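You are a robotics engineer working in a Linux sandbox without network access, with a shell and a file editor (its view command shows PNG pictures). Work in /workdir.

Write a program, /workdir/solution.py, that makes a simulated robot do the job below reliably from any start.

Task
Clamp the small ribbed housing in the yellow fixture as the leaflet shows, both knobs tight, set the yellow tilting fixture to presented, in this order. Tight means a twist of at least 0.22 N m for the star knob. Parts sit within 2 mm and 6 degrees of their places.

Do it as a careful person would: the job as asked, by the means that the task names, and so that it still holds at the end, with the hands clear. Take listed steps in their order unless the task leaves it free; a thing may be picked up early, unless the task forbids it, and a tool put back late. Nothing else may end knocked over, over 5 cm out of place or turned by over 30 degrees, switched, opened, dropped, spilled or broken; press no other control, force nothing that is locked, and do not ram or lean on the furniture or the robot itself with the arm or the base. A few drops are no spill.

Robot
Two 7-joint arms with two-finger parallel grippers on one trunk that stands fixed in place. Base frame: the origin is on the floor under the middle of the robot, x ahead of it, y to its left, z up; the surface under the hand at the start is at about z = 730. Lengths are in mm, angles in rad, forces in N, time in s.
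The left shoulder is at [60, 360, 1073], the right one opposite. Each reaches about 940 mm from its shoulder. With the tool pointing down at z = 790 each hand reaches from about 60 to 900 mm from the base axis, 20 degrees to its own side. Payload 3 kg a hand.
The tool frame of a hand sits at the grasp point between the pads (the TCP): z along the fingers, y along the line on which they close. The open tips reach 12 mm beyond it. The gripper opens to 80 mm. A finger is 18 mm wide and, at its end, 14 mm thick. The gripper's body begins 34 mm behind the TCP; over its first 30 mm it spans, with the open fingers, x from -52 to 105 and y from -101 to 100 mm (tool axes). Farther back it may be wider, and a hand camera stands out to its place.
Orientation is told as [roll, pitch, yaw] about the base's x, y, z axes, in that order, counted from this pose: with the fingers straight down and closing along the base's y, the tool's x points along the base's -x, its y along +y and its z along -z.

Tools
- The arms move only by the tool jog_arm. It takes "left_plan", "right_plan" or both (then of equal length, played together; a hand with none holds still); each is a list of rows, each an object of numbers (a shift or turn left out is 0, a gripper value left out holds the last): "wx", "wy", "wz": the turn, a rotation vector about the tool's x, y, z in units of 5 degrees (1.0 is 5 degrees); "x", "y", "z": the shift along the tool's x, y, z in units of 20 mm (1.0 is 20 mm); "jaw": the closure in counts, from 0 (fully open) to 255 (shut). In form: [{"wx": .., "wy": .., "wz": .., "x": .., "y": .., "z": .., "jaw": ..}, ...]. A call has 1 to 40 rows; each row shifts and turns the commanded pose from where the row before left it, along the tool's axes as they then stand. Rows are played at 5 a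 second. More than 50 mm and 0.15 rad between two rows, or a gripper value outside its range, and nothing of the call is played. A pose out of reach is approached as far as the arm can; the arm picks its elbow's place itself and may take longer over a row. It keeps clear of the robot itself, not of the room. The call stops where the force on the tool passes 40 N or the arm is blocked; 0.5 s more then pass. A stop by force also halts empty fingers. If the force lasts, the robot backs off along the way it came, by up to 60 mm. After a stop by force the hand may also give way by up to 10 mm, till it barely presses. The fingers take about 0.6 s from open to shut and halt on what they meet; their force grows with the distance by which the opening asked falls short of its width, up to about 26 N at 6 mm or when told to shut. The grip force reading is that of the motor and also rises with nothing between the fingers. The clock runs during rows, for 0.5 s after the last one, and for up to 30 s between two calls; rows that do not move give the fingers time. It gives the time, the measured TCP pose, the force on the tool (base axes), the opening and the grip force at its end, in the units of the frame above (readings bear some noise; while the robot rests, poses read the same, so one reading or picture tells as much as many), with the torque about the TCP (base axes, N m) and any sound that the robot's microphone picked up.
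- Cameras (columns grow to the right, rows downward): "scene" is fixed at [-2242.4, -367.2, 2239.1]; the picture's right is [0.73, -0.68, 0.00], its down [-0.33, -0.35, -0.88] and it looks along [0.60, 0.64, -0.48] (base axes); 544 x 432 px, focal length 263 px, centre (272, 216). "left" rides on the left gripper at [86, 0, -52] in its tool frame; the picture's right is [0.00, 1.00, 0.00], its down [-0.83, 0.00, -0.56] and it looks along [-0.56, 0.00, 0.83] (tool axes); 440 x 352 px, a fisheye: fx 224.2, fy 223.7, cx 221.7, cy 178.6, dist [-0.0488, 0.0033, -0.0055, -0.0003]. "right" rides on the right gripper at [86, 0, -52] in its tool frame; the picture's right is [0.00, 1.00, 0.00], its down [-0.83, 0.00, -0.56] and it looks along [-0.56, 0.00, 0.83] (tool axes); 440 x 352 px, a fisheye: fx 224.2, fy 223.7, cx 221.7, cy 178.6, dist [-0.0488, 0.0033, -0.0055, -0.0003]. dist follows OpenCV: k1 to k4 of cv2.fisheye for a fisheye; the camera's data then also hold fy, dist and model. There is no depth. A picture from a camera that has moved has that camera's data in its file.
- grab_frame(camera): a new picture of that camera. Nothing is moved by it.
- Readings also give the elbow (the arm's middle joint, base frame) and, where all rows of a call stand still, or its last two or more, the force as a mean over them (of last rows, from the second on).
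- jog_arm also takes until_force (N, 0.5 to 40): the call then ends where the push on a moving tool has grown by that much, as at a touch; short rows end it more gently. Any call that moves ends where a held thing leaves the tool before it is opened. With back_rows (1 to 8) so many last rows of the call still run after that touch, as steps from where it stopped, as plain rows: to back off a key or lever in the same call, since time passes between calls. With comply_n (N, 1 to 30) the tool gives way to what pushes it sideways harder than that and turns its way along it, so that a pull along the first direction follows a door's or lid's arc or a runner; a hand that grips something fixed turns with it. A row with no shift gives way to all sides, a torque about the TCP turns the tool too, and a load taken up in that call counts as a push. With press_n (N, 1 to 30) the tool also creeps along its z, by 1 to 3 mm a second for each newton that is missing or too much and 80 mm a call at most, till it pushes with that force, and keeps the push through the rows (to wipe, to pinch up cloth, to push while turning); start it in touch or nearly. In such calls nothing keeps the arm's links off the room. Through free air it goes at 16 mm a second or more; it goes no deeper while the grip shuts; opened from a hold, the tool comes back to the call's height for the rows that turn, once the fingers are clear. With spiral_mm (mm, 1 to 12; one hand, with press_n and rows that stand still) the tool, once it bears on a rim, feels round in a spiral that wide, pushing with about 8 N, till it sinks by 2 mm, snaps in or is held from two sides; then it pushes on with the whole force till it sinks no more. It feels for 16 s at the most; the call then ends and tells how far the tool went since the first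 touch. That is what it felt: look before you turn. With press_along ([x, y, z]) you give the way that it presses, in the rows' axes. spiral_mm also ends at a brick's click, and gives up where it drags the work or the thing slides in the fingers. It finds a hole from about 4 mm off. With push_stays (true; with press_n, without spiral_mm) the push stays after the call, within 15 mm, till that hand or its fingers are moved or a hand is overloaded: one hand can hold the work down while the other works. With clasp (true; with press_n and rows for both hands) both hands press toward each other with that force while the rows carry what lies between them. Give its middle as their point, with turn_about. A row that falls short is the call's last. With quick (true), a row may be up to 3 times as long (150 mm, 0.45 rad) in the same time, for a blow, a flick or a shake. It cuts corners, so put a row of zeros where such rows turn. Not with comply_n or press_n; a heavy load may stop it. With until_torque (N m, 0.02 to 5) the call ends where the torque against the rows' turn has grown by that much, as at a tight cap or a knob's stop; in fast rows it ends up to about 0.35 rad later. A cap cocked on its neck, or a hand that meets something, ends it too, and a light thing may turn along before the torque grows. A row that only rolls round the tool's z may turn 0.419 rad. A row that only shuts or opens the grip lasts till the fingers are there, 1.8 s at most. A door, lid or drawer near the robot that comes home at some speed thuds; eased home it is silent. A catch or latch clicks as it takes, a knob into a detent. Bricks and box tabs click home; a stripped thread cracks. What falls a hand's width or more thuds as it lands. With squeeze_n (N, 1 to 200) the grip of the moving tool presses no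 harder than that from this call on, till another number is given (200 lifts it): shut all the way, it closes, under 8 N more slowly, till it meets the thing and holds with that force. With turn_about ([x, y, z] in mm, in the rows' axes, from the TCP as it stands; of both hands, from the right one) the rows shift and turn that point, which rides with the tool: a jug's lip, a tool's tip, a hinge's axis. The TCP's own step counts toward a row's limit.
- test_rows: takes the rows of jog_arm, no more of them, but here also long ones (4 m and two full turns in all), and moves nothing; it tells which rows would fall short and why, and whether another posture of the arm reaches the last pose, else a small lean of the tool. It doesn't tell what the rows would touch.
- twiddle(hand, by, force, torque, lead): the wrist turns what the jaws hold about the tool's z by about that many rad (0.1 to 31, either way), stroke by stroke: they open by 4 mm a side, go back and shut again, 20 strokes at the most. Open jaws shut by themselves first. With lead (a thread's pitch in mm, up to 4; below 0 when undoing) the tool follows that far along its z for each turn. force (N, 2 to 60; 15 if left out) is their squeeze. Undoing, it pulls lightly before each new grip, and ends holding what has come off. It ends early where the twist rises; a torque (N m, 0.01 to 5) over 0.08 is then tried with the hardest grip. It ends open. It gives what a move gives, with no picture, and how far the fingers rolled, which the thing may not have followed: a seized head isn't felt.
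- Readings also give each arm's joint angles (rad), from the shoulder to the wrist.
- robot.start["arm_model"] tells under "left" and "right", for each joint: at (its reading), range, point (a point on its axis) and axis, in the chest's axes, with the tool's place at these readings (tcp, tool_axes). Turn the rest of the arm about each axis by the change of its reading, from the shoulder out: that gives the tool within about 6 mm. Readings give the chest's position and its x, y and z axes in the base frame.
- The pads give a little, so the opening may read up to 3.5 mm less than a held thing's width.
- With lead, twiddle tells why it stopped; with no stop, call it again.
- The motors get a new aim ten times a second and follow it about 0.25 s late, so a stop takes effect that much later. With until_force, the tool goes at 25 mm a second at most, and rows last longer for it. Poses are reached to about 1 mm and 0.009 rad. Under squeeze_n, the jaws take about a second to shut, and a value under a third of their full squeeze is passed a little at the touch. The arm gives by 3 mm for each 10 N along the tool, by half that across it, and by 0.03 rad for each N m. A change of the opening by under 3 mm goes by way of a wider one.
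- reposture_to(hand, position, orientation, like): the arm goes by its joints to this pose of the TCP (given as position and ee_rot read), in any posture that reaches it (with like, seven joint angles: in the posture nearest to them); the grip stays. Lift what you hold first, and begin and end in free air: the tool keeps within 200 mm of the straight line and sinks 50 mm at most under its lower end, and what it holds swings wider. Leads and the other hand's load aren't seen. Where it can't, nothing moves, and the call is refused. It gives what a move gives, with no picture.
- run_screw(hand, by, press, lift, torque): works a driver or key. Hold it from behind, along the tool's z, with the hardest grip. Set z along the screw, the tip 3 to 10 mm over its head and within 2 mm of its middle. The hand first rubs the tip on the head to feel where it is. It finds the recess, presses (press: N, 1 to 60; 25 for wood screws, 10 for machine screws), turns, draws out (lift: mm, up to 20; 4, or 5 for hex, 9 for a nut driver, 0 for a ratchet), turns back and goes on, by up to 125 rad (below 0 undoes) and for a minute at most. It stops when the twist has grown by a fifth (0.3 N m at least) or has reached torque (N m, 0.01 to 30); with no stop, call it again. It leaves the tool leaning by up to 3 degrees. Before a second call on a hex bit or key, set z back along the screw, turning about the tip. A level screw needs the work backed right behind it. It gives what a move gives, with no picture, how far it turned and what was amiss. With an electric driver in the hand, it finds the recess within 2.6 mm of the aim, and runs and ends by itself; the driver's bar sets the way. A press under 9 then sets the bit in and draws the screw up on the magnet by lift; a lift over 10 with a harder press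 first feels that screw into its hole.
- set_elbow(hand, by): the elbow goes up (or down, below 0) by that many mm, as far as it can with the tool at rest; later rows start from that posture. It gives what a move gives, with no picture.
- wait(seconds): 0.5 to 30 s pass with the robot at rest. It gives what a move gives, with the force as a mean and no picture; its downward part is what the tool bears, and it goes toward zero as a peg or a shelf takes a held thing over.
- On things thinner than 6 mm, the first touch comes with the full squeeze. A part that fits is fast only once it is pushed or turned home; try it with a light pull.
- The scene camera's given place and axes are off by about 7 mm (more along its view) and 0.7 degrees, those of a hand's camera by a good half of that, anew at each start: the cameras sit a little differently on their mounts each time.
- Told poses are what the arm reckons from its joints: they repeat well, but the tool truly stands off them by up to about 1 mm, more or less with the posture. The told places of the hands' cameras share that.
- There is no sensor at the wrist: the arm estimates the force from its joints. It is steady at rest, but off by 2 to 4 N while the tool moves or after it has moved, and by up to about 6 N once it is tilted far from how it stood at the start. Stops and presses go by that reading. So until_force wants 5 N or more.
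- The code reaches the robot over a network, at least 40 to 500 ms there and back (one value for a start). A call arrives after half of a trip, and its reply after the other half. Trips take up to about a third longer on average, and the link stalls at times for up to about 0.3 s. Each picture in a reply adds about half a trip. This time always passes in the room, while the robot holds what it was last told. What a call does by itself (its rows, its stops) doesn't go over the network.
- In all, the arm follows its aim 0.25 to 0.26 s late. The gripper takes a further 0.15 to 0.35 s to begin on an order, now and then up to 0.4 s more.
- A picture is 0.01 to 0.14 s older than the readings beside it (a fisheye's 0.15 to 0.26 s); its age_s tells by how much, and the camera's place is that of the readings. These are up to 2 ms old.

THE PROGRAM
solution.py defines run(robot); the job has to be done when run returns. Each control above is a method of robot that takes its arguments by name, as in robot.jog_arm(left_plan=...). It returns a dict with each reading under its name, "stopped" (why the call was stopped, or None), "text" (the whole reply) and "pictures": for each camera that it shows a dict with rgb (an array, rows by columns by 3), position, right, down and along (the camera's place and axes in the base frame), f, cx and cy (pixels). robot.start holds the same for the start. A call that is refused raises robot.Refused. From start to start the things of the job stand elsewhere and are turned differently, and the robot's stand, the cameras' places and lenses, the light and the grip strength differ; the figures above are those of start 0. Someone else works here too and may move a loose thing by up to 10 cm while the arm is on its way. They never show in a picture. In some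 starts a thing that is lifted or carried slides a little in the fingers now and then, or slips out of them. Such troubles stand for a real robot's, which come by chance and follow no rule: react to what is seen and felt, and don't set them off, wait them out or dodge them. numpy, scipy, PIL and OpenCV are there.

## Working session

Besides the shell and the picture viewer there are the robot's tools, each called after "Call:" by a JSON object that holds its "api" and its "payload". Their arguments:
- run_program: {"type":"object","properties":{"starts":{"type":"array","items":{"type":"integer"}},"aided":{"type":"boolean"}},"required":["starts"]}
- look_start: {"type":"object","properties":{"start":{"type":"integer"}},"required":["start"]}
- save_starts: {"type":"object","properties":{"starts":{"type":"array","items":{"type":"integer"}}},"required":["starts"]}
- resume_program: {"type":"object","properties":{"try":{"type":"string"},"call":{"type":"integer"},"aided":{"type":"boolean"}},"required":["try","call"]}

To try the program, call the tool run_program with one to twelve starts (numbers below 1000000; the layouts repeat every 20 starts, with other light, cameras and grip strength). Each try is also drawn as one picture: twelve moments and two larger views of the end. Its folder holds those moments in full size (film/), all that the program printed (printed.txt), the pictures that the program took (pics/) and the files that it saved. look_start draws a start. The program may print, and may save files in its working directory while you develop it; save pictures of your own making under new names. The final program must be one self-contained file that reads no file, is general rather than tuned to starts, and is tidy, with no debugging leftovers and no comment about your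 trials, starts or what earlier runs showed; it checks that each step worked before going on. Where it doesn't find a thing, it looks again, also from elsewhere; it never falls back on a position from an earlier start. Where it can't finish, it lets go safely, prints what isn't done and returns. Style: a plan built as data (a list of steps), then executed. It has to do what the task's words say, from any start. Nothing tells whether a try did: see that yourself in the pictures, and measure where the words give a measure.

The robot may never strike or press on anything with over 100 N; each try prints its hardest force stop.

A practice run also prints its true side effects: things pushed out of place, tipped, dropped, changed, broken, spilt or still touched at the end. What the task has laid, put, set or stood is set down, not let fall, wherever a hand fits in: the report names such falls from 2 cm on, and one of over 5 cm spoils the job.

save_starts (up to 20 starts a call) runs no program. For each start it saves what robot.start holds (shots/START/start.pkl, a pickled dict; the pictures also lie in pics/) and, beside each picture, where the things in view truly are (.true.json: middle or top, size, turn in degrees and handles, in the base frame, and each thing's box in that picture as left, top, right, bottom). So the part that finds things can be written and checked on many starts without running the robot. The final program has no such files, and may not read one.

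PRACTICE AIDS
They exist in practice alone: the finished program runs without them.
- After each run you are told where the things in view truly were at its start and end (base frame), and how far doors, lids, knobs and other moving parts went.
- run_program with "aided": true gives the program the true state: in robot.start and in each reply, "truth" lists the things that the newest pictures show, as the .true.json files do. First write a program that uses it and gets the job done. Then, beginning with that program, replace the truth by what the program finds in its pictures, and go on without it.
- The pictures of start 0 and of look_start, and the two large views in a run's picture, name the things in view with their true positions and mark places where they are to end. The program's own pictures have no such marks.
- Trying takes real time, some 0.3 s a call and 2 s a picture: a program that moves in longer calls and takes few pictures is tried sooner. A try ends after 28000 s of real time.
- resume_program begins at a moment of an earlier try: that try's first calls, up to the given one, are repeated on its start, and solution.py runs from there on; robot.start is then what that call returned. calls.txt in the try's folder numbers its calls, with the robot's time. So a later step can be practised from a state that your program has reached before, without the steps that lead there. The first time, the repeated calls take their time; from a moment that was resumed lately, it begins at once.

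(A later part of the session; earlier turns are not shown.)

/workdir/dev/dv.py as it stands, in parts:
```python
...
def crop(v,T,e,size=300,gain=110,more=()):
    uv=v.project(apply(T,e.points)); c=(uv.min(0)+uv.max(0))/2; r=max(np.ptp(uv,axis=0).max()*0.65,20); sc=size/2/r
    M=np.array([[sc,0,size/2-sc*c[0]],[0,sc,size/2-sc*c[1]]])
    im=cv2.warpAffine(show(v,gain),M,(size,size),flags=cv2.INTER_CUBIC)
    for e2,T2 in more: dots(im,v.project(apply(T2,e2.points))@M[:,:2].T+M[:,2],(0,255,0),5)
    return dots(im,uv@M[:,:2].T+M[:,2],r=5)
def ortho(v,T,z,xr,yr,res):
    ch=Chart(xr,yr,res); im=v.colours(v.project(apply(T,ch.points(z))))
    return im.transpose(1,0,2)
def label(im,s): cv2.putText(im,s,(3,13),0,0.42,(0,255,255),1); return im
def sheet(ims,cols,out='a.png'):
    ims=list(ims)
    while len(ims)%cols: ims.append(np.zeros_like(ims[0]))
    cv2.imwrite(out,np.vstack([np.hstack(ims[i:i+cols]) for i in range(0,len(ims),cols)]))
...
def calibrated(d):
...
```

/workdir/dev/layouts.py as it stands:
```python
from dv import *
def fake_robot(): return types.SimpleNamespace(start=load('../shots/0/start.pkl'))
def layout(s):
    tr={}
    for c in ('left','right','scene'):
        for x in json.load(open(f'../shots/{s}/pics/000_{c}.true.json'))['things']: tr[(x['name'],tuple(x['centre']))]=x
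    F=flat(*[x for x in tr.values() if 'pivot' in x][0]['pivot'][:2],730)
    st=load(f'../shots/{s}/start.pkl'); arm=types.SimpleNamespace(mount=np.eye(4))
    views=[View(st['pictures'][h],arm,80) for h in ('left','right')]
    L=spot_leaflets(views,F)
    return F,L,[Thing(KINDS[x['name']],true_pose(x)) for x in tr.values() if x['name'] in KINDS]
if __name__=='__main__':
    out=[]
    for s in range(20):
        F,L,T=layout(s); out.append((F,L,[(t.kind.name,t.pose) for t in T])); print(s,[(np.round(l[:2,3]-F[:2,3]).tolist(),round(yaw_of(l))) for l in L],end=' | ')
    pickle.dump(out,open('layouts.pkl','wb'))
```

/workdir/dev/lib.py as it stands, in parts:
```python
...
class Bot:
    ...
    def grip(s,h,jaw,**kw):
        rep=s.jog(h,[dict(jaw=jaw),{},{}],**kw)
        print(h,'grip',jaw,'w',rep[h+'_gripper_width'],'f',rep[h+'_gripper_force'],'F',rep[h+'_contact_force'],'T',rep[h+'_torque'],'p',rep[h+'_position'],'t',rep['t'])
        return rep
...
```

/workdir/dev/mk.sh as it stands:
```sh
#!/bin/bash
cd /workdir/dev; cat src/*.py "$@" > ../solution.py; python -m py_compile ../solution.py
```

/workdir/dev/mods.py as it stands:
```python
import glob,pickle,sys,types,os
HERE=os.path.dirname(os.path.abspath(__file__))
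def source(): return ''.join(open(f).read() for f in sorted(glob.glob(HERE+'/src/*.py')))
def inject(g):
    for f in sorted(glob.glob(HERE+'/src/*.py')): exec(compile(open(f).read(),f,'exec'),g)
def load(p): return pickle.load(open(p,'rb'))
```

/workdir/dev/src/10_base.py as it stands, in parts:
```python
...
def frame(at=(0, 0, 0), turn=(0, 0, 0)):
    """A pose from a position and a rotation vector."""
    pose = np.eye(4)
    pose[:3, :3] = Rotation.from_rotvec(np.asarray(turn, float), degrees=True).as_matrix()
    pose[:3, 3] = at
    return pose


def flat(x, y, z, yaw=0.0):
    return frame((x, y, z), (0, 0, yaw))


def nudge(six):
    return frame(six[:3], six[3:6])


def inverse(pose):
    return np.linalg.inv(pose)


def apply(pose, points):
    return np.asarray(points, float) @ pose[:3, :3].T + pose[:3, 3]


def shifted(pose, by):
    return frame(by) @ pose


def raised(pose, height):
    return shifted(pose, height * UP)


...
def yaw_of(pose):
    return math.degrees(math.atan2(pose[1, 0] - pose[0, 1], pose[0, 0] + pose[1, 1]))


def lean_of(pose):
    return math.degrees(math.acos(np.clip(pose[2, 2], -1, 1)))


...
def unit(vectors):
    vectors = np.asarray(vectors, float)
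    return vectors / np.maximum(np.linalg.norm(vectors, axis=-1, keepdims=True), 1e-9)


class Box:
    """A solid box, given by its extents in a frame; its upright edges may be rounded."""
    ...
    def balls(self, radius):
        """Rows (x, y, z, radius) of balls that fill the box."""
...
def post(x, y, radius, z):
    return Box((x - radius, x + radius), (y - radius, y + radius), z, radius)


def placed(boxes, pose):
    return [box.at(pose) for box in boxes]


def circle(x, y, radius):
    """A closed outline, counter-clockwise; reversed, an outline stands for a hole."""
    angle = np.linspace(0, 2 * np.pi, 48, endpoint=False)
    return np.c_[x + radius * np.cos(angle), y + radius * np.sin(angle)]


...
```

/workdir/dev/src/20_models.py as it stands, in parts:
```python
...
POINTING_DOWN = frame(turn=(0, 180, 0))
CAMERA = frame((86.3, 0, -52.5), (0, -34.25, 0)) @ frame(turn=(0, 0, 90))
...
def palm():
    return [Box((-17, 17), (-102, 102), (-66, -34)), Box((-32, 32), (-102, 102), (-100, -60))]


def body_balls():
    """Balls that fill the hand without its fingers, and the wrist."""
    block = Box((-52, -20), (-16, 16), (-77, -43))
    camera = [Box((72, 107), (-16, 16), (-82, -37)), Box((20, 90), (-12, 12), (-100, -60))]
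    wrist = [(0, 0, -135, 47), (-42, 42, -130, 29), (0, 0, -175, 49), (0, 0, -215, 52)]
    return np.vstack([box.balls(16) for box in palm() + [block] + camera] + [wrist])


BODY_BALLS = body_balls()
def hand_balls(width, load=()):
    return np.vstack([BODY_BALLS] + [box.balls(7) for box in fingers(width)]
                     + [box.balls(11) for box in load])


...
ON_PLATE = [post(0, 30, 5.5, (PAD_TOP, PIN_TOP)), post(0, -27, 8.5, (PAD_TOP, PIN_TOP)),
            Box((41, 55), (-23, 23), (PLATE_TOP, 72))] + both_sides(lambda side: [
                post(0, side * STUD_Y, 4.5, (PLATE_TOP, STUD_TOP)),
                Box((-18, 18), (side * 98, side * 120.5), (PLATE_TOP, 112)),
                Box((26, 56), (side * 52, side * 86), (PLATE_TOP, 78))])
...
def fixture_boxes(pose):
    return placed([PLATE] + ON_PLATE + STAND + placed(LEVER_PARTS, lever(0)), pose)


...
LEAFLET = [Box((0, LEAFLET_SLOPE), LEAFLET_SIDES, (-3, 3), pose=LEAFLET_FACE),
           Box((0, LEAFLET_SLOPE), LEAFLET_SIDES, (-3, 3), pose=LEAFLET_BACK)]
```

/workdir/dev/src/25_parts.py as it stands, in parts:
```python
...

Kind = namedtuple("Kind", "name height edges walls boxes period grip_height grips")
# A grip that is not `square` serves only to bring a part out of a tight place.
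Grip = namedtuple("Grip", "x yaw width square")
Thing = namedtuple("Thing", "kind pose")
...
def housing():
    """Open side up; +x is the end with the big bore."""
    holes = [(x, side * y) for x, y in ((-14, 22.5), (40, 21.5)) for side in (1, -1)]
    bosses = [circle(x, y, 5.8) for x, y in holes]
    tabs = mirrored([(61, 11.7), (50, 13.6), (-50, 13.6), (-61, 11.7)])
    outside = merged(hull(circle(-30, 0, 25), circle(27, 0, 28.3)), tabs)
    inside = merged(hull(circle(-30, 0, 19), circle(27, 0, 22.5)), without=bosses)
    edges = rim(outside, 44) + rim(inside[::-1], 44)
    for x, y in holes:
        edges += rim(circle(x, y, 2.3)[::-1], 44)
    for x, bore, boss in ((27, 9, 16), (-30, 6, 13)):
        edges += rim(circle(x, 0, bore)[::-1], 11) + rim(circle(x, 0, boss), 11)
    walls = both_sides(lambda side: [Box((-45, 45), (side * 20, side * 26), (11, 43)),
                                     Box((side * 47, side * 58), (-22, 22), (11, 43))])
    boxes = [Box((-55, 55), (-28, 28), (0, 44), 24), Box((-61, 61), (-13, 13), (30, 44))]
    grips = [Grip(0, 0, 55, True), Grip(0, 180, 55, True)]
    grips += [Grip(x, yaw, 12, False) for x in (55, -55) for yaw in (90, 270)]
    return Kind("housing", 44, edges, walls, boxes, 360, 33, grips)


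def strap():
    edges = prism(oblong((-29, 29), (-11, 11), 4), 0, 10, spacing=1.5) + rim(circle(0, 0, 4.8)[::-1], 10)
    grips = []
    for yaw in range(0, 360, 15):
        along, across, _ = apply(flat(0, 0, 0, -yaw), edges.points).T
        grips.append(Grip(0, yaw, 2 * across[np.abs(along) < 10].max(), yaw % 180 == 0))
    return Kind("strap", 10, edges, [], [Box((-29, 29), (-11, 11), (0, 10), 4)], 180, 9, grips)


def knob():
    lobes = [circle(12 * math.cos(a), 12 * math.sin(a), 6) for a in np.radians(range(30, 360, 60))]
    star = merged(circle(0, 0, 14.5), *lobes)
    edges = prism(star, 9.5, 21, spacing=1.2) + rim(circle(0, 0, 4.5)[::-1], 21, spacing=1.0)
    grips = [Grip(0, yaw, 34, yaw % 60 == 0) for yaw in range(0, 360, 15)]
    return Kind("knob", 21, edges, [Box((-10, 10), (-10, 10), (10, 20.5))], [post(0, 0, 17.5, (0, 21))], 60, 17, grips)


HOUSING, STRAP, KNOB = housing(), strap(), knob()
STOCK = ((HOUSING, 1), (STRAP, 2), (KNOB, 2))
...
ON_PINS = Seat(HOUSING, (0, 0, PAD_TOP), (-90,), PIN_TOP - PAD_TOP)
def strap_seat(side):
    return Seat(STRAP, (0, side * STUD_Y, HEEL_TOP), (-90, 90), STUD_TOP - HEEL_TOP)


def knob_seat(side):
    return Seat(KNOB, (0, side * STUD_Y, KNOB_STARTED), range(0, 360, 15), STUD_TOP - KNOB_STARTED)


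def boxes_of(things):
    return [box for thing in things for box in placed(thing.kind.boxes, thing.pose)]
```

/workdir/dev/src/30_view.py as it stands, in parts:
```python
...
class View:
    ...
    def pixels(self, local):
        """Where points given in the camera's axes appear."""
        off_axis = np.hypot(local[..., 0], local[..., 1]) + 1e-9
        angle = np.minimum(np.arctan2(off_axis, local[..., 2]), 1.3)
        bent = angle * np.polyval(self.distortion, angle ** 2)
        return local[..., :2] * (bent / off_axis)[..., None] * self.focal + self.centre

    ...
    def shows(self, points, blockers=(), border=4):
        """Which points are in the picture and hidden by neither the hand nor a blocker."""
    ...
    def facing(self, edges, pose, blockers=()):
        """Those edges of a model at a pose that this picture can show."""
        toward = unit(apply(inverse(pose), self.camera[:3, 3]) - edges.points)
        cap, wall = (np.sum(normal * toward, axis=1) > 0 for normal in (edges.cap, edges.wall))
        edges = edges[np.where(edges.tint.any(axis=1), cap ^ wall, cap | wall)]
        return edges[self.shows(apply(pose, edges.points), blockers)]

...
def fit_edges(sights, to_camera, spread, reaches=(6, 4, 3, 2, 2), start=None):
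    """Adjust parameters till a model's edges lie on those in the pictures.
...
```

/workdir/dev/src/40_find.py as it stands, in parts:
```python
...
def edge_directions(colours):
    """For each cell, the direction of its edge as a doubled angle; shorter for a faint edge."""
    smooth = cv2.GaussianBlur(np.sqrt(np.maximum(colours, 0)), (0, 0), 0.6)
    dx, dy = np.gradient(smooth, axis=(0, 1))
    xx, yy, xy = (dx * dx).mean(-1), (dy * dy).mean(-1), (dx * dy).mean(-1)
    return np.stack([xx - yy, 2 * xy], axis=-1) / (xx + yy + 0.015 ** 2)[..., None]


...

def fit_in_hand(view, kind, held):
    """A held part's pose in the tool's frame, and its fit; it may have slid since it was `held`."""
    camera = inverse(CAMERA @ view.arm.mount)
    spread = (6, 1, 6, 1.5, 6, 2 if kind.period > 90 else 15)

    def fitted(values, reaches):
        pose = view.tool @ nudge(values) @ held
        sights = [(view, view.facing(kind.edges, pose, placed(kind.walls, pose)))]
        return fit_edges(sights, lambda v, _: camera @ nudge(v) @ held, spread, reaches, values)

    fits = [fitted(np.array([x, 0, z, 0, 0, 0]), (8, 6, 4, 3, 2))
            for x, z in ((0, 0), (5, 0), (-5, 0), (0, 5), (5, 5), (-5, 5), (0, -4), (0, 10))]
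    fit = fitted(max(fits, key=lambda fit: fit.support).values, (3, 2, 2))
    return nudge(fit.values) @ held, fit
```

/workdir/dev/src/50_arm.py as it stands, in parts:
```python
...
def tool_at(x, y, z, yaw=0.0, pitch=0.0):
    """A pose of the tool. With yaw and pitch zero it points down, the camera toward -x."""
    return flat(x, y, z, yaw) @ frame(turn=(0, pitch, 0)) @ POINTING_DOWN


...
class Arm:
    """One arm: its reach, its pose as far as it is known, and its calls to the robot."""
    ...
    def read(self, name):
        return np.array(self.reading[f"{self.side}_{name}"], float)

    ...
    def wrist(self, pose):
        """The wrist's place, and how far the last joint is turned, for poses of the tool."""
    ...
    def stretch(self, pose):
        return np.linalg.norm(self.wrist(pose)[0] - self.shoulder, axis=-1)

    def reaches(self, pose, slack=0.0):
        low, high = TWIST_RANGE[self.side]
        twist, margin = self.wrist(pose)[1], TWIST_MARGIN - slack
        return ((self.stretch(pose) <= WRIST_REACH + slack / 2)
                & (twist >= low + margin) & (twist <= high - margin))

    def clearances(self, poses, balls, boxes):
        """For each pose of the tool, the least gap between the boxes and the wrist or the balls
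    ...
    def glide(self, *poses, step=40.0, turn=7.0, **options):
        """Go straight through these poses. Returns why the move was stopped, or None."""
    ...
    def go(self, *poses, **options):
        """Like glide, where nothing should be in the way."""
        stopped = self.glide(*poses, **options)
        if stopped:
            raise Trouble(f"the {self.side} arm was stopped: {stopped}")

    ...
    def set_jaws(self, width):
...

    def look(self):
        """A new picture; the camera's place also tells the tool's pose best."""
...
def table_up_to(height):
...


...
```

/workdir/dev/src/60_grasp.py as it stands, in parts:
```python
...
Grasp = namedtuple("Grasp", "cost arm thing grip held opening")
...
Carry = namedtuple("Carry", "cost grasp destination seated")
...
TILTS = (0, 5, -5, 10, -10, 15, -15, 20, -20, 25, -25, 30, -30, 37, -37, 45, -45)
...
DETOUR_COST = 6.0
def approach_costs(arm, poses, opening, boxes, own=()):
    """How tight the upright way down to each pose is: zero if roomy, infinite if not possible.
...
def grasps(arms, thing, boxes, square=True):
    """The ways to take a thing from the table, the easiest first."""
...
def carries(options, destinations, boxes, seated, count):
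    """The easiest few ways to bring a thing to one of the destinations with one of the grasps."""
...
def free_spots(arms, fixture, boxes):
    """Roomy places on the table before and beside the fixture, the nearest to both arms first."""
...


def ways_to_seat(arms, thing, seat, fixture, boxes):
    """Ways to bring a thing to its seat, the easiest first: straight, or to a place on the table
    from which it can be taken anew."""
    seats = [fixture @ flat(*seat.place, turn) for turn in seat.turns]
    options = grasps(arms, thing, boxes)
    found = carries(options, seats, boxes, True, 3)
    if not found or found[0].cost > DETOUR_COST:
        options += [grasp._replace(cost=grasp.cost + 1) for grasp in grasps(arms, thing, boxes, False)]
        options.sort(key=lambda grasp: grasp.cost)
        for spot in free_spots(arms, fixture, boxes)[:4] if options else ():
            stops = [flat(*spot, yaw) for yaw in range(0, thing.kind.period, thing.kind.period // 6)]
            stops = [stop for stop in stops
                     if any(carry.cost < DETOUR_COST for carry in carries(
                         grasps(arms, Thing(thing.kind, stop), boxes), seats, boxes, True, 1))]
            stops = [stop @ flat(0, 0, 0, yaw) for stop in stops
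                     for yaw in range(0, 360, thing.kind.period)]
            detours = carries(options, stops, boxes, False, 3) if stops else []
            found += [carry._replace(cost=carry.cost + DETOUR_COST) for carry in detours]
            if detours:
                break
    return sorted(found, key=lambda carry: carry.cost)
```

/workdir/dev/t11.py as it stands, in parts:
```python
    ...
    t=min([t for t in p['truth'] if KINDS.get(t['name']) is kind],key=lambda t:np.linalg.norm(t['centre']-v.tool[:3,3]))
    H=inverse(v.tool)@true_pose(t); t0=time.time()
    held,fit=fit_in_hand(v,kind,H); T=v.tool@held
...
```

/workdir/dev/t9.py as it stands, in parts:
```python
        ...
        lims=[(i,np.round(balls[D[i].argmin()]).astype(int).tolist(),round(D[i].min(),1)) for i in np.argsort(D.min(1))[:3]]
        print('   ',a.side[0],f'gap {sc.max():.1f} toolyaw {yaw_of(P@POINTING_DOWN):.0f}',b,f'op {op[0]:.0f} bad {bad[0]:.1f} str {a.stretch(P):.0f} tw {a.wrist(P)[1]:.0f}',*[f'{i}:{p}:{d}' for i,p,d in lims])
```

View /workdir/dev/a.png

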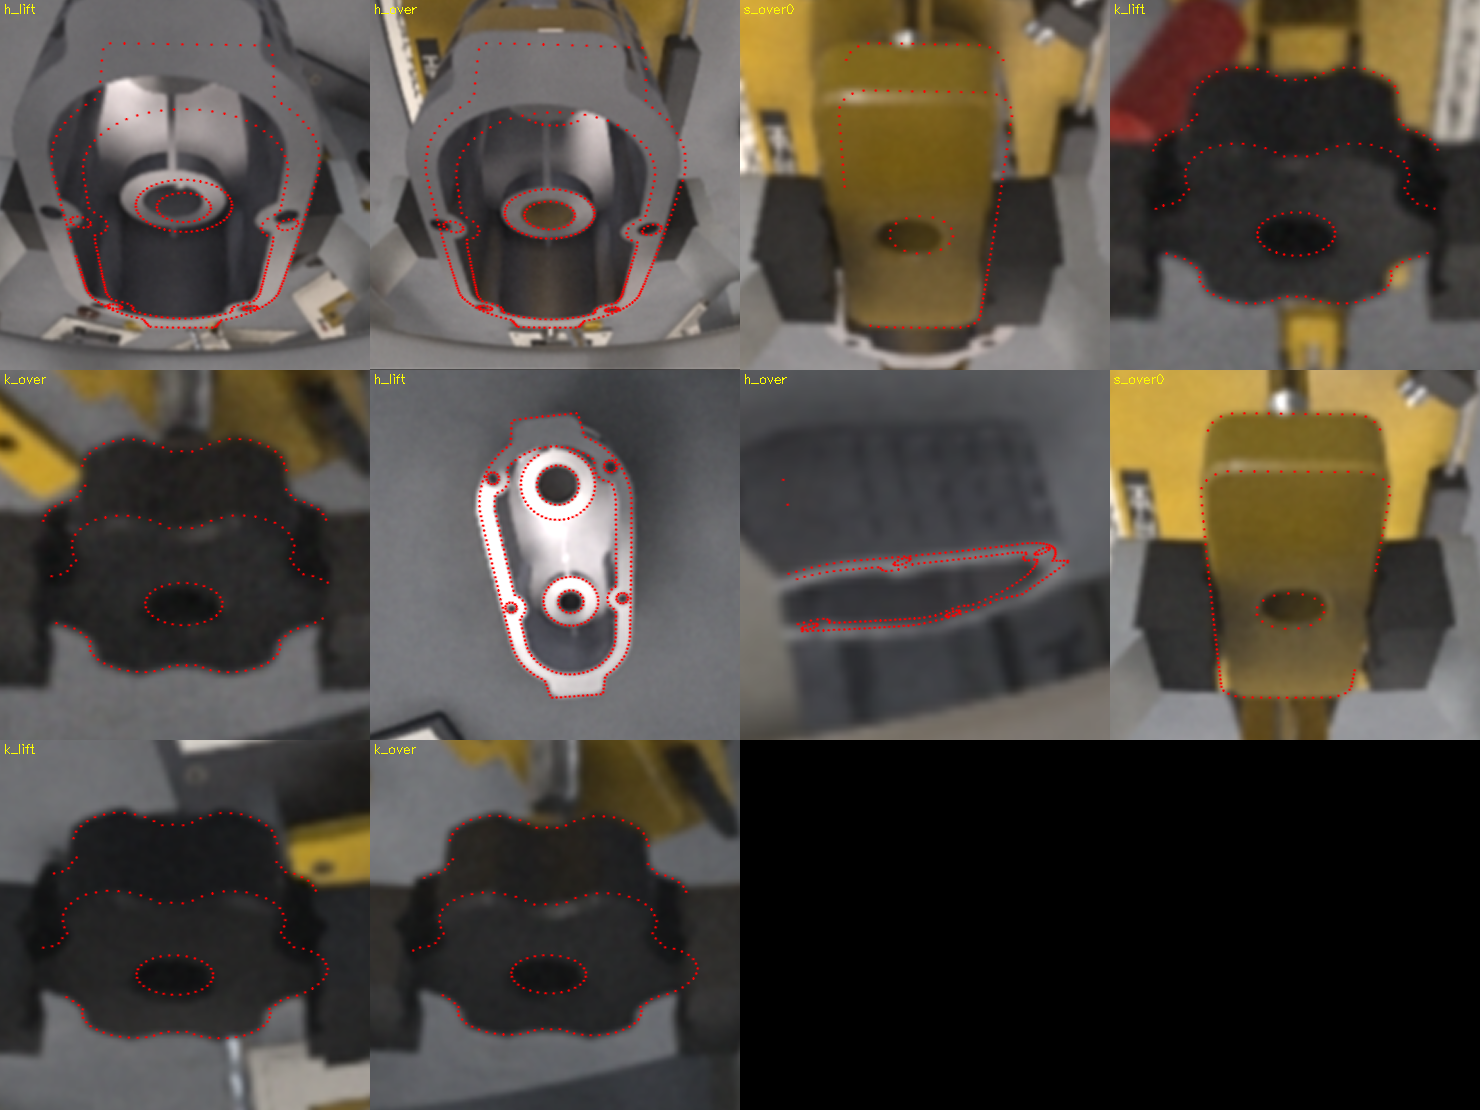

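```bash
cd /workdir/dev; python - <<'E'
import re
p='src/40_find.py'; s=open(p).read()
i=s.index('def fit_in_hand')
s=s[:i]+'''def agreement(view, edges, poses):
    """How well a model's edges run along those of a picture, for many poses in the camera's axes."""
    field = cv2.GaussianBlur(edge_directions(view.rgb), (0, 0), 2.0)
    here, ahead = (view.pixels(points @ poses[:, :3, :3].transpose(0, 2, 1) + poses[:, None, :3, 3])
                   for points in (edges.points, edges.points + 0.3 * edges.along))
    right, down = np.moveaxis(unit(ahead - here), -1, 0)
    seen = cv2.remap(field, here.astype(np.float32), None, cv2.INTER_LINEAR)
    return np.mean(seen[..., 0] * (right ** 2 - down ** 2) - seen[..., 1] * 2 * right * down, axis=1)


SLIDES = np.array([(x, y, z, 0, pitch, 0) for x in np.arange(-12, 12.1, 1.5) for y in (-1, 0, 1)
                   for z in np.arange(-6, 15.1, 1.5) for pitch in range(-9, 10, 3)])
SLIDE_POSES = np.array([nudge(slide) for slide in SLIDES])


def fit_in_hand(view, kind, held):
    """A held part's pose in the tool's frame, and its fit; it may have slid since it was `held`."""
    camera = inverse(CAMERA @ view.arm.mount)
    spread = (6, 1.5, 6, 1.5, 6, 2 if kind.period > 90 else 15)

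    def shown(values):
        pose = view.tool @ nudge(values) @ held
        return view.facing(kind.edges, pose, placed(kind.walls, pose))

    def fitted(values, reaches):
        return fit_edges([(view, shown(values))], lambda v, _: camera @ nudge(v) @ held,
                         spread, reaches, values)

    scores = agreement(view, shown(np.zeros(6)), camera @ SLIDE_POSES @ held)
    fits = []
    for _ in range(4):
        slide = SLIDES[scores.argmax()]
        fits.append(fitted(slide, (6, 4, 3, 3, 2)))
        scores[np.linalg.norm((SLIDES - slide) * [1, 1, 1, 0, 0.5, 0], axis=1) < 3.5] = -1
    fit = fitted(max(fits, key=lambda fit: fit.support).values, (3, 2, 2))
    return nudge(fit.values) @ held, fit


'''
open(p,'w').write(s)
E
sed -i "s/^    H=inverse(v.tool)@true_pose(t); /    H=inverse(v.tool)@true_pose(t)\n    if np.linalg.norm(H[:3,3])>45: continue\n    /" t11.py; python t11.py
```

```text
010_start17 h_lift [ 1.19 -2.31  0.5   0.76 -1.55  0.1 ] 0.41 423 0.7
010_start17 h_over [ 2.03 -2.64 -0.69  0.36 -0.33  0.01] 0.49 416 0.49
010_start17 s_over0 [ 0.18 -3.35  3.1   0.04 -3.02  0.02] 0.54 109 0.17
010_start17 k_lift [ 2.17 -0.46  3.82  0.2  -0.95  0.55] 0.58 153 0.19
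010_start17 k_over [ 2.11 -0.19  4.15 -0.35 -0.24 -0.67] 0.61 154 0.21
007_start6 s_over0 [0.69 1.46 0.3  0.07 0.24 0.79] 0.65 116 0.17
007_start6 k_lift [ 4.47 -2.74 -2.4   0.47 -0.67  0.4 ] 0.53 155 0.18
007_start6 k_over [ 4.76 -2.96 -2.29  0.42 -0.53 -0.28] 0.61 155 0.24
```

View /workdir/dev/a.png

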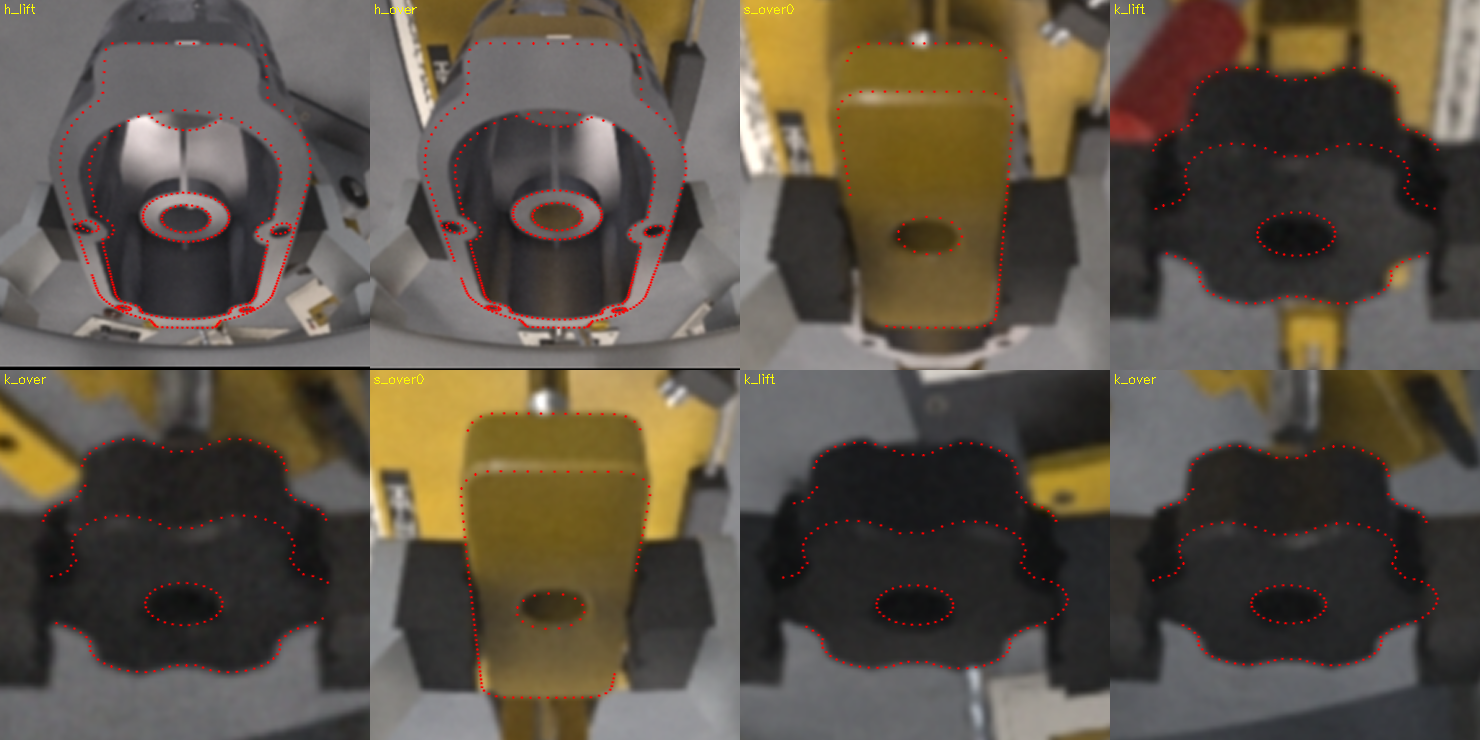

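```bash
cd /workdir/dev; python - <<'E'
p='src/20_models.py'; s=open(p).read()
s=s.replace('''    block = Box((-52, -20), (-16, 16), (-77, -43))
''','''    block = Box((-53, -20), (-16, 16), (-77, -41))
''').replace('''    wrist = [(0, 0, -135, 47), (-42, 42, -130, 29), (0, 0, -175, 49), (0, 0, -215, 52)]
    return np.vstack([box.balls(16) for box in palm() + [block] + camera] + [wrist])''','''    wrist = [(0, 0, -135, 47), (-39, 39, -132, 26), (0, 0, -175, 49), (0, 0, -215, 52)]
    return np.vstack([box.balls(16) for box in palm() + camera] + [block.balls(10), wrist])''')
open(p,'w').write(s)
p='src/25_parts.py'; s=open(p).read()
s=s.replace('''Kind = namedtuple("Kind", "name height edges walls boxes period grip_height grips")''','''Kind = namedtuple("Kind", "name height edges walls boxes period grip_height grips touches")''')
s=s.replace('''    return Kind("housing", 44, edges, walls, boxes, 360, 33, grips)''','''    return Kind("housing", 44, edges, walls, boxes, 360, 33, grips, [(55, 0), (-55, 0)])''')
s=s.replace('''    return Kind("strap", 10, edges, [], [Box((-29, 29), (-11, 11), (0, 10), 4)], 180, 9, grips)''','''    return Kind("strap", 10, edges, [], [Box((-29, 29), (-11, 11), (0, 10), 4)], 180, 9, grips,
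                [(20, 0), (-20, 0)])''')
s=s.replace('''    return Kind("knob", 21, edges, [Box((-10, 10), (-10, 10), (10, 20.5))], [post(0, 0, 17.5, (0, 21))], 60, 17, grips)''','''    return Kind("knob", 21, edges, [Box((-10, 10), (-10, 10), (10, 20.5))], [post(0, 0, 17.5, (0, 21))], 60, 17, grips,
                circle(0, 0, 10)[::4])''')
open(p,'w').write(s)
p='src/60_grasp.py'; s=open(p).read()
i=s.index('def ways_to_seat')
s=s[:i]+'''def detours(arms, options, seats, fixture, boxes):
    """Ways to bring a thing to a place on the table from which it can go to its seat."""
    kind = options[0].thing.kind
    for spot in free_spots(arms, fixture, boxes)[:4]:
        stops = [flat(*spot, yaw) for yaw in range(0, kind.period, kind.period // 6)]
        stops = [stop @ flat(0, 0, 0, yaw) for stop in stops
                 if any(carry.cost < DETOUR_COST for carry in carries(
                     grasps(arms, Thing(kind, stop), boxes), seats, boxes, True, 1))
                 for yaw in range(0, 360, kind.period)]
        found = carries(options, stops, boxes, False, 3) if stops else []
        if found:
            return [carry._replace(cost=carry.cost + DETOUR_COST) for carry in found]
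    return []


def fingertip_poses():
    """Slanted poses of the tool with the lowest corner of the shut fingers at the origin."""
    slants = []
    for tilt, roll in itertools.product(TILTS[3:], (10, -10, 20, -20)):
        pose = tool_at(0, 0, 0, 0, tilt) @ frame(turn=(roll, 0, 0))
        corners = apply(pose, list(itertools.product((9, -9), (14, -14), [12])))
        slants.append(shifted(pose, -corners[corners[:, 2].argmin()]))
    return np.concatenate([flat(0, 0, 0, yaw) @ slants for yaw in range(0, 360, 6)])


FINGERTIP_POSES = fingertip_poses()
FINGERTIP = Grip(0, 0, 0, False)


def drags(arms, thing, boxes):
    """Ways to draw a thing along the table with one fingertip, to where it can be gripped."""
    kind, starts, found = thing.kind, [], []
    for touch, arm in itertools.product(kind.touches, arms):
        point = apply(thing.pose, (*touch, kind.height))
        poses = shifted(FINGERTIP_POSES, point)
        costs = approach_costs(arm, poses, 0, boxes, boxes_of([thing]))
        best = [i for i in np.argsort(costs)[:40] if costs[i] < np.inf]
        starts += [(arm, point - thing.pose[:3, 3], poses[best], costs[best])] if best else []
    body = np.vstack([box.balls(5) for box in boxes_of([thing])])
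    for distance, heading in itertools.product((40, 70, 110, 160), unit(circle(0, 0, 1)[::2])):
        shifts = np.outer(np.linspace(0, distance, 1 + distance // 12), [*heading, 0])
        if min((box.distance(body[:, :3] + shifts[1:, None]) - body[:, 3]).min() for box in boxes) < 6:
            continue
        ways = []
        for arm, touch, poses, costs in starts:
            # A knob topples unless it is touched behind its middle.
            if kind is KNOB and touch[:2] @ heading > -9:
                continue
            costs = np.max([costs] + [approach_costs(arm, shifted(poses, shift), 0, boxes)
                                      for shift in shifts[1:]], axis=0)
            if costs.min() < np.inf:
                held = inverse(poses[costs.argmin()]) @ thing.pose
                ways.append(Grasp(costs.min(), arm, thing, FINGERTIP, held, 0))
        there = Thing(kind, shifted(thing.pose, shifts[-1]))
        then = [grasp.cost for square in (True, False) if ways
                for grasp in grasps(arms, there, boxes, square)[:1]]
        if then and min(then) < DETOUR_COST:
            found += [Carry(grasp.cost + min(then) + 2 * DETOUR_COST, grasp, there.pose, False)
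                      for grasp in ways]
        if len(found) >= 3:
            break
    return found


def ways_to_seat(arms, thing, seat, fixture, boxes):
    """Ways to bring a thing to its seat or, failing that, to a better place; the easiest first."""
    seats = [fixture @ flat(*seat.place, turn) for turn in seat.turns]
    options = grasps(arms, thing, boxes)
    found = carries(options, seats, boxes, True, 3)
    if not any(carry.cost < DETOUR_COST for carry in found):
        options += [grasp._replace(cost=grasp.cost + 1) for grasp in grasps(arms, thing, boxes, False)]
        options.sort(key=lambda grasp: grasp.cost)
        found += detours(arms, options, seats, fixture, boxes) if options else []
    if not any(carry.cost < 2.5 * DETOUR_COST for carry in found):
        found += drags(arms, thing, boxes)
    return sorted(found, key=lambda carry: carry.cost)


'''
open(p,'w').write(s)
E
cat > t8.py <<'E'
from layouts import *
import sys
arms=[Arm(fake_robot(),s) for s in ('left','right')]
K={k.name:k for k,n in STOCK}
def desc(c):
    g=c.grasp; T=g.thing.pose@inverse(g.held)
    return f"{g.arm.side[0]}{180-lean_of(T):.0f}{'' if c.seated else 'S'}{'D'+str(np.round(c.destination[:2,3]-g.thing.pose[:2,3]).astype(int).tolist()) if g.grip is FINGERTIP else '' if g.grip.square else 'x'}:{c.cost:.1f}"
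def simulate(F,L,loose):
    fitted=[]; out=[]
    for seat in (ON_PINS,strap_seat(1),strap_seat(-1),knob_seat(1),knob_seat(-1)):
      for hop in range(4):
        ways=[]
        for t in loose:
            if t.kind is seat.kind:
                B=fixture_boxes(F)+[b for l in L for b in placed(LEAFLET,l)]+boxes_of(fitted+[u for u in loose if u is not t])
                ways+=ways_to_seat(arms,t,seat,F,B)[:1]
        if not ways: out.append('NONE'); break
        w=min(ways,key=lambda c:c.cost); out.append(desc(w)); loose=[u for u in loose if u is not w.grasp.thing]
        if w.seated: break
        loose.append(Thing(seat.kind,w.destination))
      fitted.append(Thing(seat.kind,F@flat(*seat.place,-90)))
    return out
if __name__=='__main__':
  for s,(F,L,T) in enumerate(load('layouts.pkl')):
    if len(sys.argv)>1 and str(s) not in sys.argv[1:]: continue
    t0=time.time(); print(s,*simulate(F,L,[Thing(K[n],p) for n,p in T]),round(time.time()-t0,1),flush=True)
E
export OMP_NUM_THREADS=1; (python t8.py 0 1 2 3 4 5 6 7 8 9 10 11 > /tmp/o1 &  python t8.py 12 13 14 15 16 17 18 19 >/tmp/o2; wait); cat /tmp/o1 /tmp/o2
```

```text
0 l5Sx:7.6 r0:0.6 l0:0.2 l0:0.1 r5:0.5 l20:2.0 2.2
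1 r0:0.6 r0:0.1 l5Sx:7.5 l0:0.1 r0:0.0 r0:0.1 3.7
2 l0S:6.0 l0:0.6 r0:0.1 r5Sx:7.6 l0:0.1 l0:0.0 r0:0.1 4.8
3 l0Sx:7.1 r0:0.6 r0:0.1 l0:0.1 r0:0.0 l0:0.0 2.5
4 l0:0.6 l0:0.2 l0:0.1 l0:0.0 r0:0.1 1.3
5 l0:0.6 l0:0.2 l15Sx:13.8 l0:0.1 l0:0.0 r0:0.1 3.5
6 r0:1.4 l0:0.2 l5Sx:8.4 l0:0.1 r0:0.0 r5:0.6 4.3
7 l0:0.6 l0:0.2 l10Sx:14.0 r0:0.1 r0:0.0 r5:0.6 3.8
8 l0:0.6 r10:1.3 l25:3.1 l0:0.0 r0:0.1 1.2
9 l0:0.6 l0:0.2 l0Sx:7.4 r0:0.1 r0:0.0 r15:1.5 3.9
10 l0:0.6 l20:2.8 l0Sx:7.1 r0:0.1 l0:0.0 r5:1.6 3.9
11 l0:0.6 l0:0.2 r0:0.1 l0:0.0 l0:0.0 1.7
12 l0:0.6 l0:0.2 NONE r20:2.2 r0:0.1 2.7
13 l0:0.6 r0:0.1 l0:0.1 r0:0.0 r10:1.1 1.3
14 l0Sx:7.0 r0:0.6 l0:0.2 l20Sx:13.4 r0:0.1 l0:0.0 l0:0.0 5.1
15 l0:0.6 r0:0.1 l0:0.1 l15:2.1 r30Sx:16.5 l0:0.0 18.4
16 r0:0.6 l0:0.2 NONE r0:0.0 NONE 7.1
17 r0:0.6 l0:0.2 l0Sx:7.0 r0:0.1 r10:1.0 l20:2.3 3.9
18 r0:0.6 l0:0.2 l0:0.2 r0:0.0 l15Sx:9.7 l0:0.0 8.4
19 l15Sx:8.5 l0:0.6 r0:0.1 l0:0.1 l0:0.0 l0:0.0 2.9
```

```bash
cd /workdir/dev; cat > t12.py <<'E'
from t8 import *
LY=load('layouts.pkl')
for s,xy in ((12,(853,31)),(16,(845,10)),(16,(837,-74))):
    F,L,T=LY[s]; loose=[Thing(K[n],p) for n,p in T]; t=min(loose,key=lambda t:np.linalg.norm(t.pose[:2,3]-xy))
    for fitted in ([],[Thing(HOUSING,F@flat(0,0,60,-90))]):
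      B=fixture_boxes(F)+[b for l in L for b in placed(LEAFLET,l)]+boxes_of(fitted+[u for u in loose if u is not t and u.kind is not HOUSING])
      for a in arms:
        out=[]
        for touch in t.kind.touches[::1 if t.kind is STRAP else 2]:
            P=shifted(FINGERTIP_POSES,apply(t.pose,(*touch,t.kind.height))); P=P[a.reaches(P)]
            if len(P):
                g=np.minimum(a.clearances(P,hand_balls(0),B),a.clearances(P,BODY_BALLS,[table_up_to(3)])); c=approach_costs(a,P,0,B,boxes_of([t])); out.append(f'{g.max():.1f}/{np.isfinite(c).sum()}')
        print(s,t.kind.name,len(fitted),a.side,*out)
E
python t12.py
```

```text
12 strap 0 left 2.7/1 -8.4/0
12 strap 0 right -16.8/0
12 strap 1 left -4.6/0 -8.4/0
12 strap 1 right -17.2/0
16 strap 0 left -13.4/0 2.1/0
16 strap 0 right -7.0/0 -16.6/0
16 strap 1 left -13.4/0 2.1/0
16 strap 1 right -7.0/0 -23.6/0
16 knob 0 left -14.6/0 -12.4/0 -14.5/0
16 knob 0 right 3.5/1 4.6/5 2.9/1 -0.4/0 0.2/0 0.2/0
16 knob 1 left -19.6/0 -15.7/0 -23.4/0
16 knob 1 right 3.5/1 4.6/5 2.9/1 -2.1/0 -3.6/0 -1.2/0
```

```bash
cd /workdir/dev; cat > t12.py <<'E'
from t8 import *
rng=np.random.default_rng(0); LY=load('layouts.pkl')
C=list(itertools.product((9, -9), (14, -14), [12]))
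def build(t,v):
    out=[]
    for yaw,tilt,roll,u,w in v:
        P=tool_at(0,0,0,yaw,tilt)@frame(turn=(roll,0,0)); c=apply(P,C)
        out.append(shifted(P,apply(t.pose,(u,w,t.kind.height))-c[c[:,2].argmin()]))
    return np.array(out)
balls=hand_balls(0)
for s,xy in ((12,(853,31)),(16,(845,10))):
    F,L,T=LY[s]; loose=[Thing(K[n],p) for n,p in T]; t=min(loose,key=lambda t:np.linalg.norm(t.pose[:2,3]-xy))
    for fitted in ([],[Thing(HOUSING,F@flat(0,0,60,-90))]):
      B=fixture_boxes(F)+[b for l in L for b in placed(LEAFLET,l)]+boxes_of(fitted+[u for u in loose if u is not t and u.kind is not HOUSING])
      for reach in (711,716):
        a=arms[0]
        lo=np.array([-360,-50,-40,-24,-5]); hi=-lo
        def score(v):
            P=build(t,v); g=np.minimum(a.clearances(P,balls,B),a.clearances(P,BODY_BALLS,[table_up_to(3)]))
            return g-np.maximum(a.stretch(P)-reach,0)*3-100*~a.reaches(P,14)*(a.stretch(P)<716)
        v=rng.uniform(lo,hi,(2500,5)); sc=score(v)
        for it in range(12):
            e=v[np.argsort(-sc)[:30]]; v=np.clip(np.vstack([e,np.repeat(e,12,0)+rng.normal(size=(360,5))*[10,5,4,5,4]*0.8**it]),lo,hi); sc=score(v)
        b=v[sc.argmax()]; P=build(t,[b])[0]; c=apply(P,balls[:,:3]); D=np.array([x.distance(c)-balls[:,3] for x in B])
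        lims=[(i,np.round(balls[D[i].argmin()]).astype(int).tolist(),round(D[i].min(),1)) for i in np.argsort(D.min(1))[:3]]
        print(s,len(fitted),reach,f'gap {sc.max():.1f} toolyaw {yaw_of(P@POINTING_DOWN):.0f}',b,f'tw {a.wrist(P)[1]:.0f}',*[f'{i}:{p}:{d}' for i,p,d in lims])
E
python t12.py
```

```text
12 0 711 gap 6.0 toolyaw 178 [-179.82   32.14   -7.62   24.     -3.18] tw -156 3:[-43, -6, -67, 10]:6.0 9:[-43, 6, -67, 10]:6.1 0:[-43, 6, -67, 10]:7.2
12 0 716 gap 8.7 toolyaw 175 [-183.96   30.03   -5.48   23.81   -4.87] tw -160 3:[-43, -6, -67, 10]:8.7 9:[-43, 6, -67, 10]:8.9 0:[-43, 6, -67, 10]:10.5
12 1 711 gap 3.9 toolyaw 179 [-181.14   26.38    0.22   23.88    3.75] tw -154 22:[-39, 39, -132, 26]:3.9 3:[-43, 6, -67, 10]:4.1 0:[-43, 6, -67, 10]:9.6
12 1 716 gap 7.1 toolyaw 179 [-181.94   26.6     2.02   23.93   -0.64] tw -154 22:[-39, 39, -132, 26]:7.3 3:[-43, 6, -67, 10]:7.6 0:[-43, 6, -67, 10]:12.7
16 0 711 gap 10.9 toolyaw -147 [-145.85    5.31  -28.98  -24.     -5.  ] tw -134 6:[-43, 6, -59, 10]:10.9 10:[-1, -86, -50, 16]:10.9 0:[-43, -6, -51, 10]:12.8
16 0 716 gap 13.9 toolyaw 155 [162.08  27.42 -27.5  -24.     4.81] tw -202 0:[-43, 6, -51, 10]:14.0 6:[-1, 86, -50, 16]:14.0 5:[-39, 39, -132, 26]:15.3
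16 1 711 gap 10.8 toolyaw -147 [-145.96    5.36  -28.86  -24.     -5.  ] tw -134 6:[-43, 6, -59, 10]:10.8 10:[-1, -86, -50, 16]:11.2 0:[-43, -6, -51, 10]:12.8
16 1 716 gap 13.9 toolyaw 155 [-197.79   27.53  -27.46  -24.      4.94] tw -202 0:[-43, 6, -51, 10]:13.9 6:[-1, 86, -50, 16]:13.9 5:[-39, 39, -132, 26]:14.9
```

```bash
cd /workdir/dev; python - <<'E'
from dv import *
pics,views,F=calibrated('../runs/016_start28')
def wire(b):
    c=np.array(list(itertools.product((-1,1),repeat=3)))*b.half; P=[]
    for i in range(8):
        for j in range(i):
            if (c[i]!=c[j]).sum()==1: P+=list(np.linspace(c[i],c[j],8))
    return apply(b.middle,P)
ims=[]
for v in views:
    if v.pic['tag']=='cal':
        e=types.SimpleNamespace(points=np.vstack([wire(b) for b in (ON_PLATE[2],ON_PLATE[5],ON_PLATE[8])]))
        if len(ims)<6: ims.append(label(crop(v,F,e,740,140),str(v.name)))
sheet(ims[1:5],2)
E
```

```text
(no output)
```

View /workdir/dev/a.png

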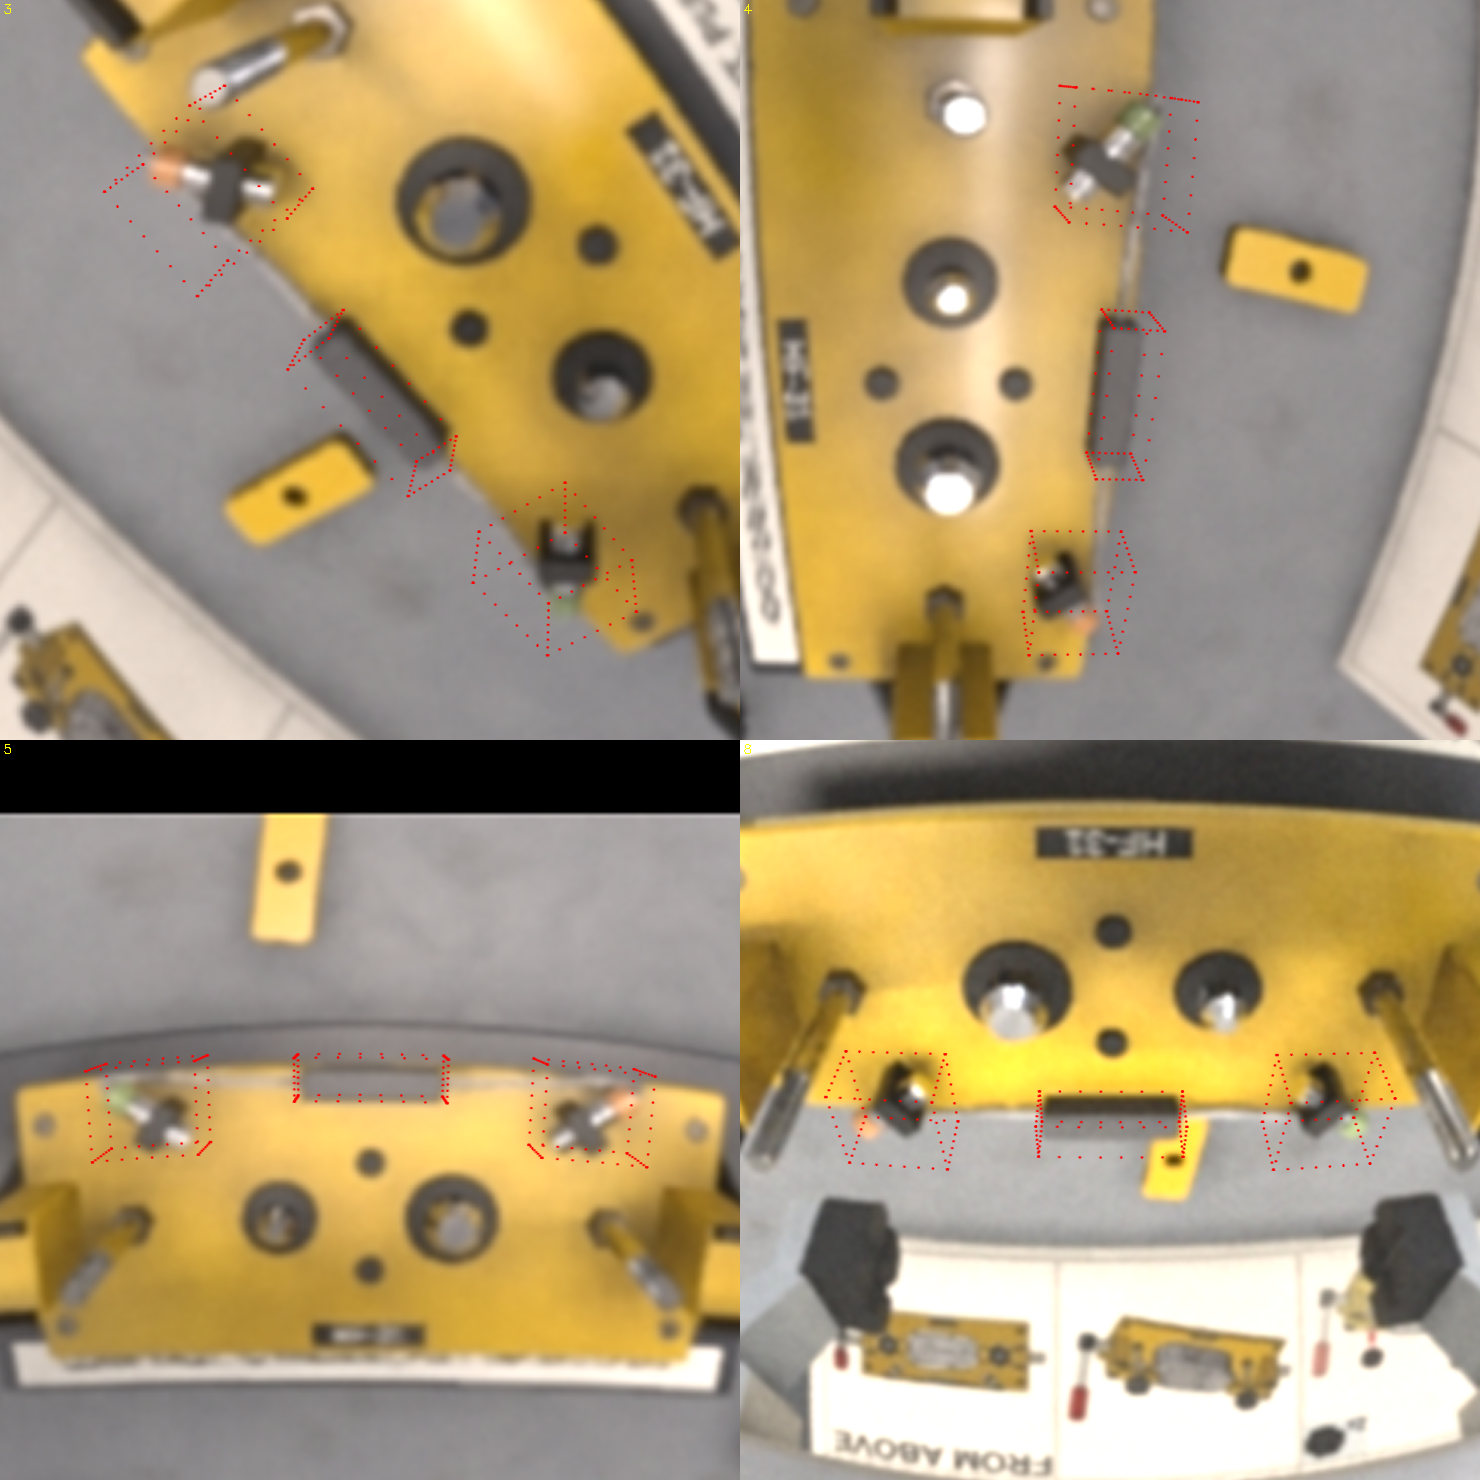

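```bash
cd /workdir/dev; cat > c5.py <<'E'
def run(robot):
    arms = {s: Arm(robot, s) for s in ('left', 'right')}
    F = flat(628, -18, 730)
    arms['right'].go(tool_at(420,-440,1100))
    arm = arms['left']; arm.set_jaws(0)
    arm.go(F@tool_at(0,60,300,0,0)); arm.go(F@tool_at(0,60,230,90,0)); arm.look()
    S=apply(F,(0,80,128))
    for tilt,xs,ys in ((0,(-24,-32,-40,-48,-54,-60),(0,)),(0,(-40,),(14,20,26,32,-14,-20,-26,-32)),(0,(-24,-30),(45,-45,80,-80))):
      for x in xs:
        for y in ys:
            R=tool_at(0,0,0,90,tilt); P=shifted(R,S-apply(R,(x,y,-26)))
            arm.go(raised(P,6)); st=arm.glide(raised(P,-44),step=3,until_force=8); arm.look()
            print((x,y),'stop' if st else 'free',np.round(apply(inverse(arm.pose),S),1).tolist(),end=' | ')
            arm.go(raised(P,6))
      print()
E
./mk.sh c5.py; python - <<'E'
from dv import *
pics,views,F=calibrated('../runs/016_start28')
V=[v for v in views if v.pic['tag']=='cal']
ims=[]
for z in (60,64,68,72,76):
    row=[]
    for v in V:
        im=ortho(v,F,z,(20,65),(-5,95),0.2); ok=v.shows(apply(F,np.array([[45,40,z]])))[0]
        if ok: row.append(im)
    m=np.mean(row,0); im=np.clip(m[...,::-1]*130,0,255).astype(np.uint8).copy()
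    for x in range(20,65,10): cv2.line(im,(int((x-20)*5),0),(int((x-20)*5),8),(0,0,255))
    for y in range(0,95,10): cv2.line(im,(0,(y+5)*5),(8,(y+5)*5),(0,0,255))
    ims.append(cv2.resize(label(im,f'z{z}'),None,fx=1.3,fy=1.3))
sheet(ims,5)
E
```

```text
(no output)
```

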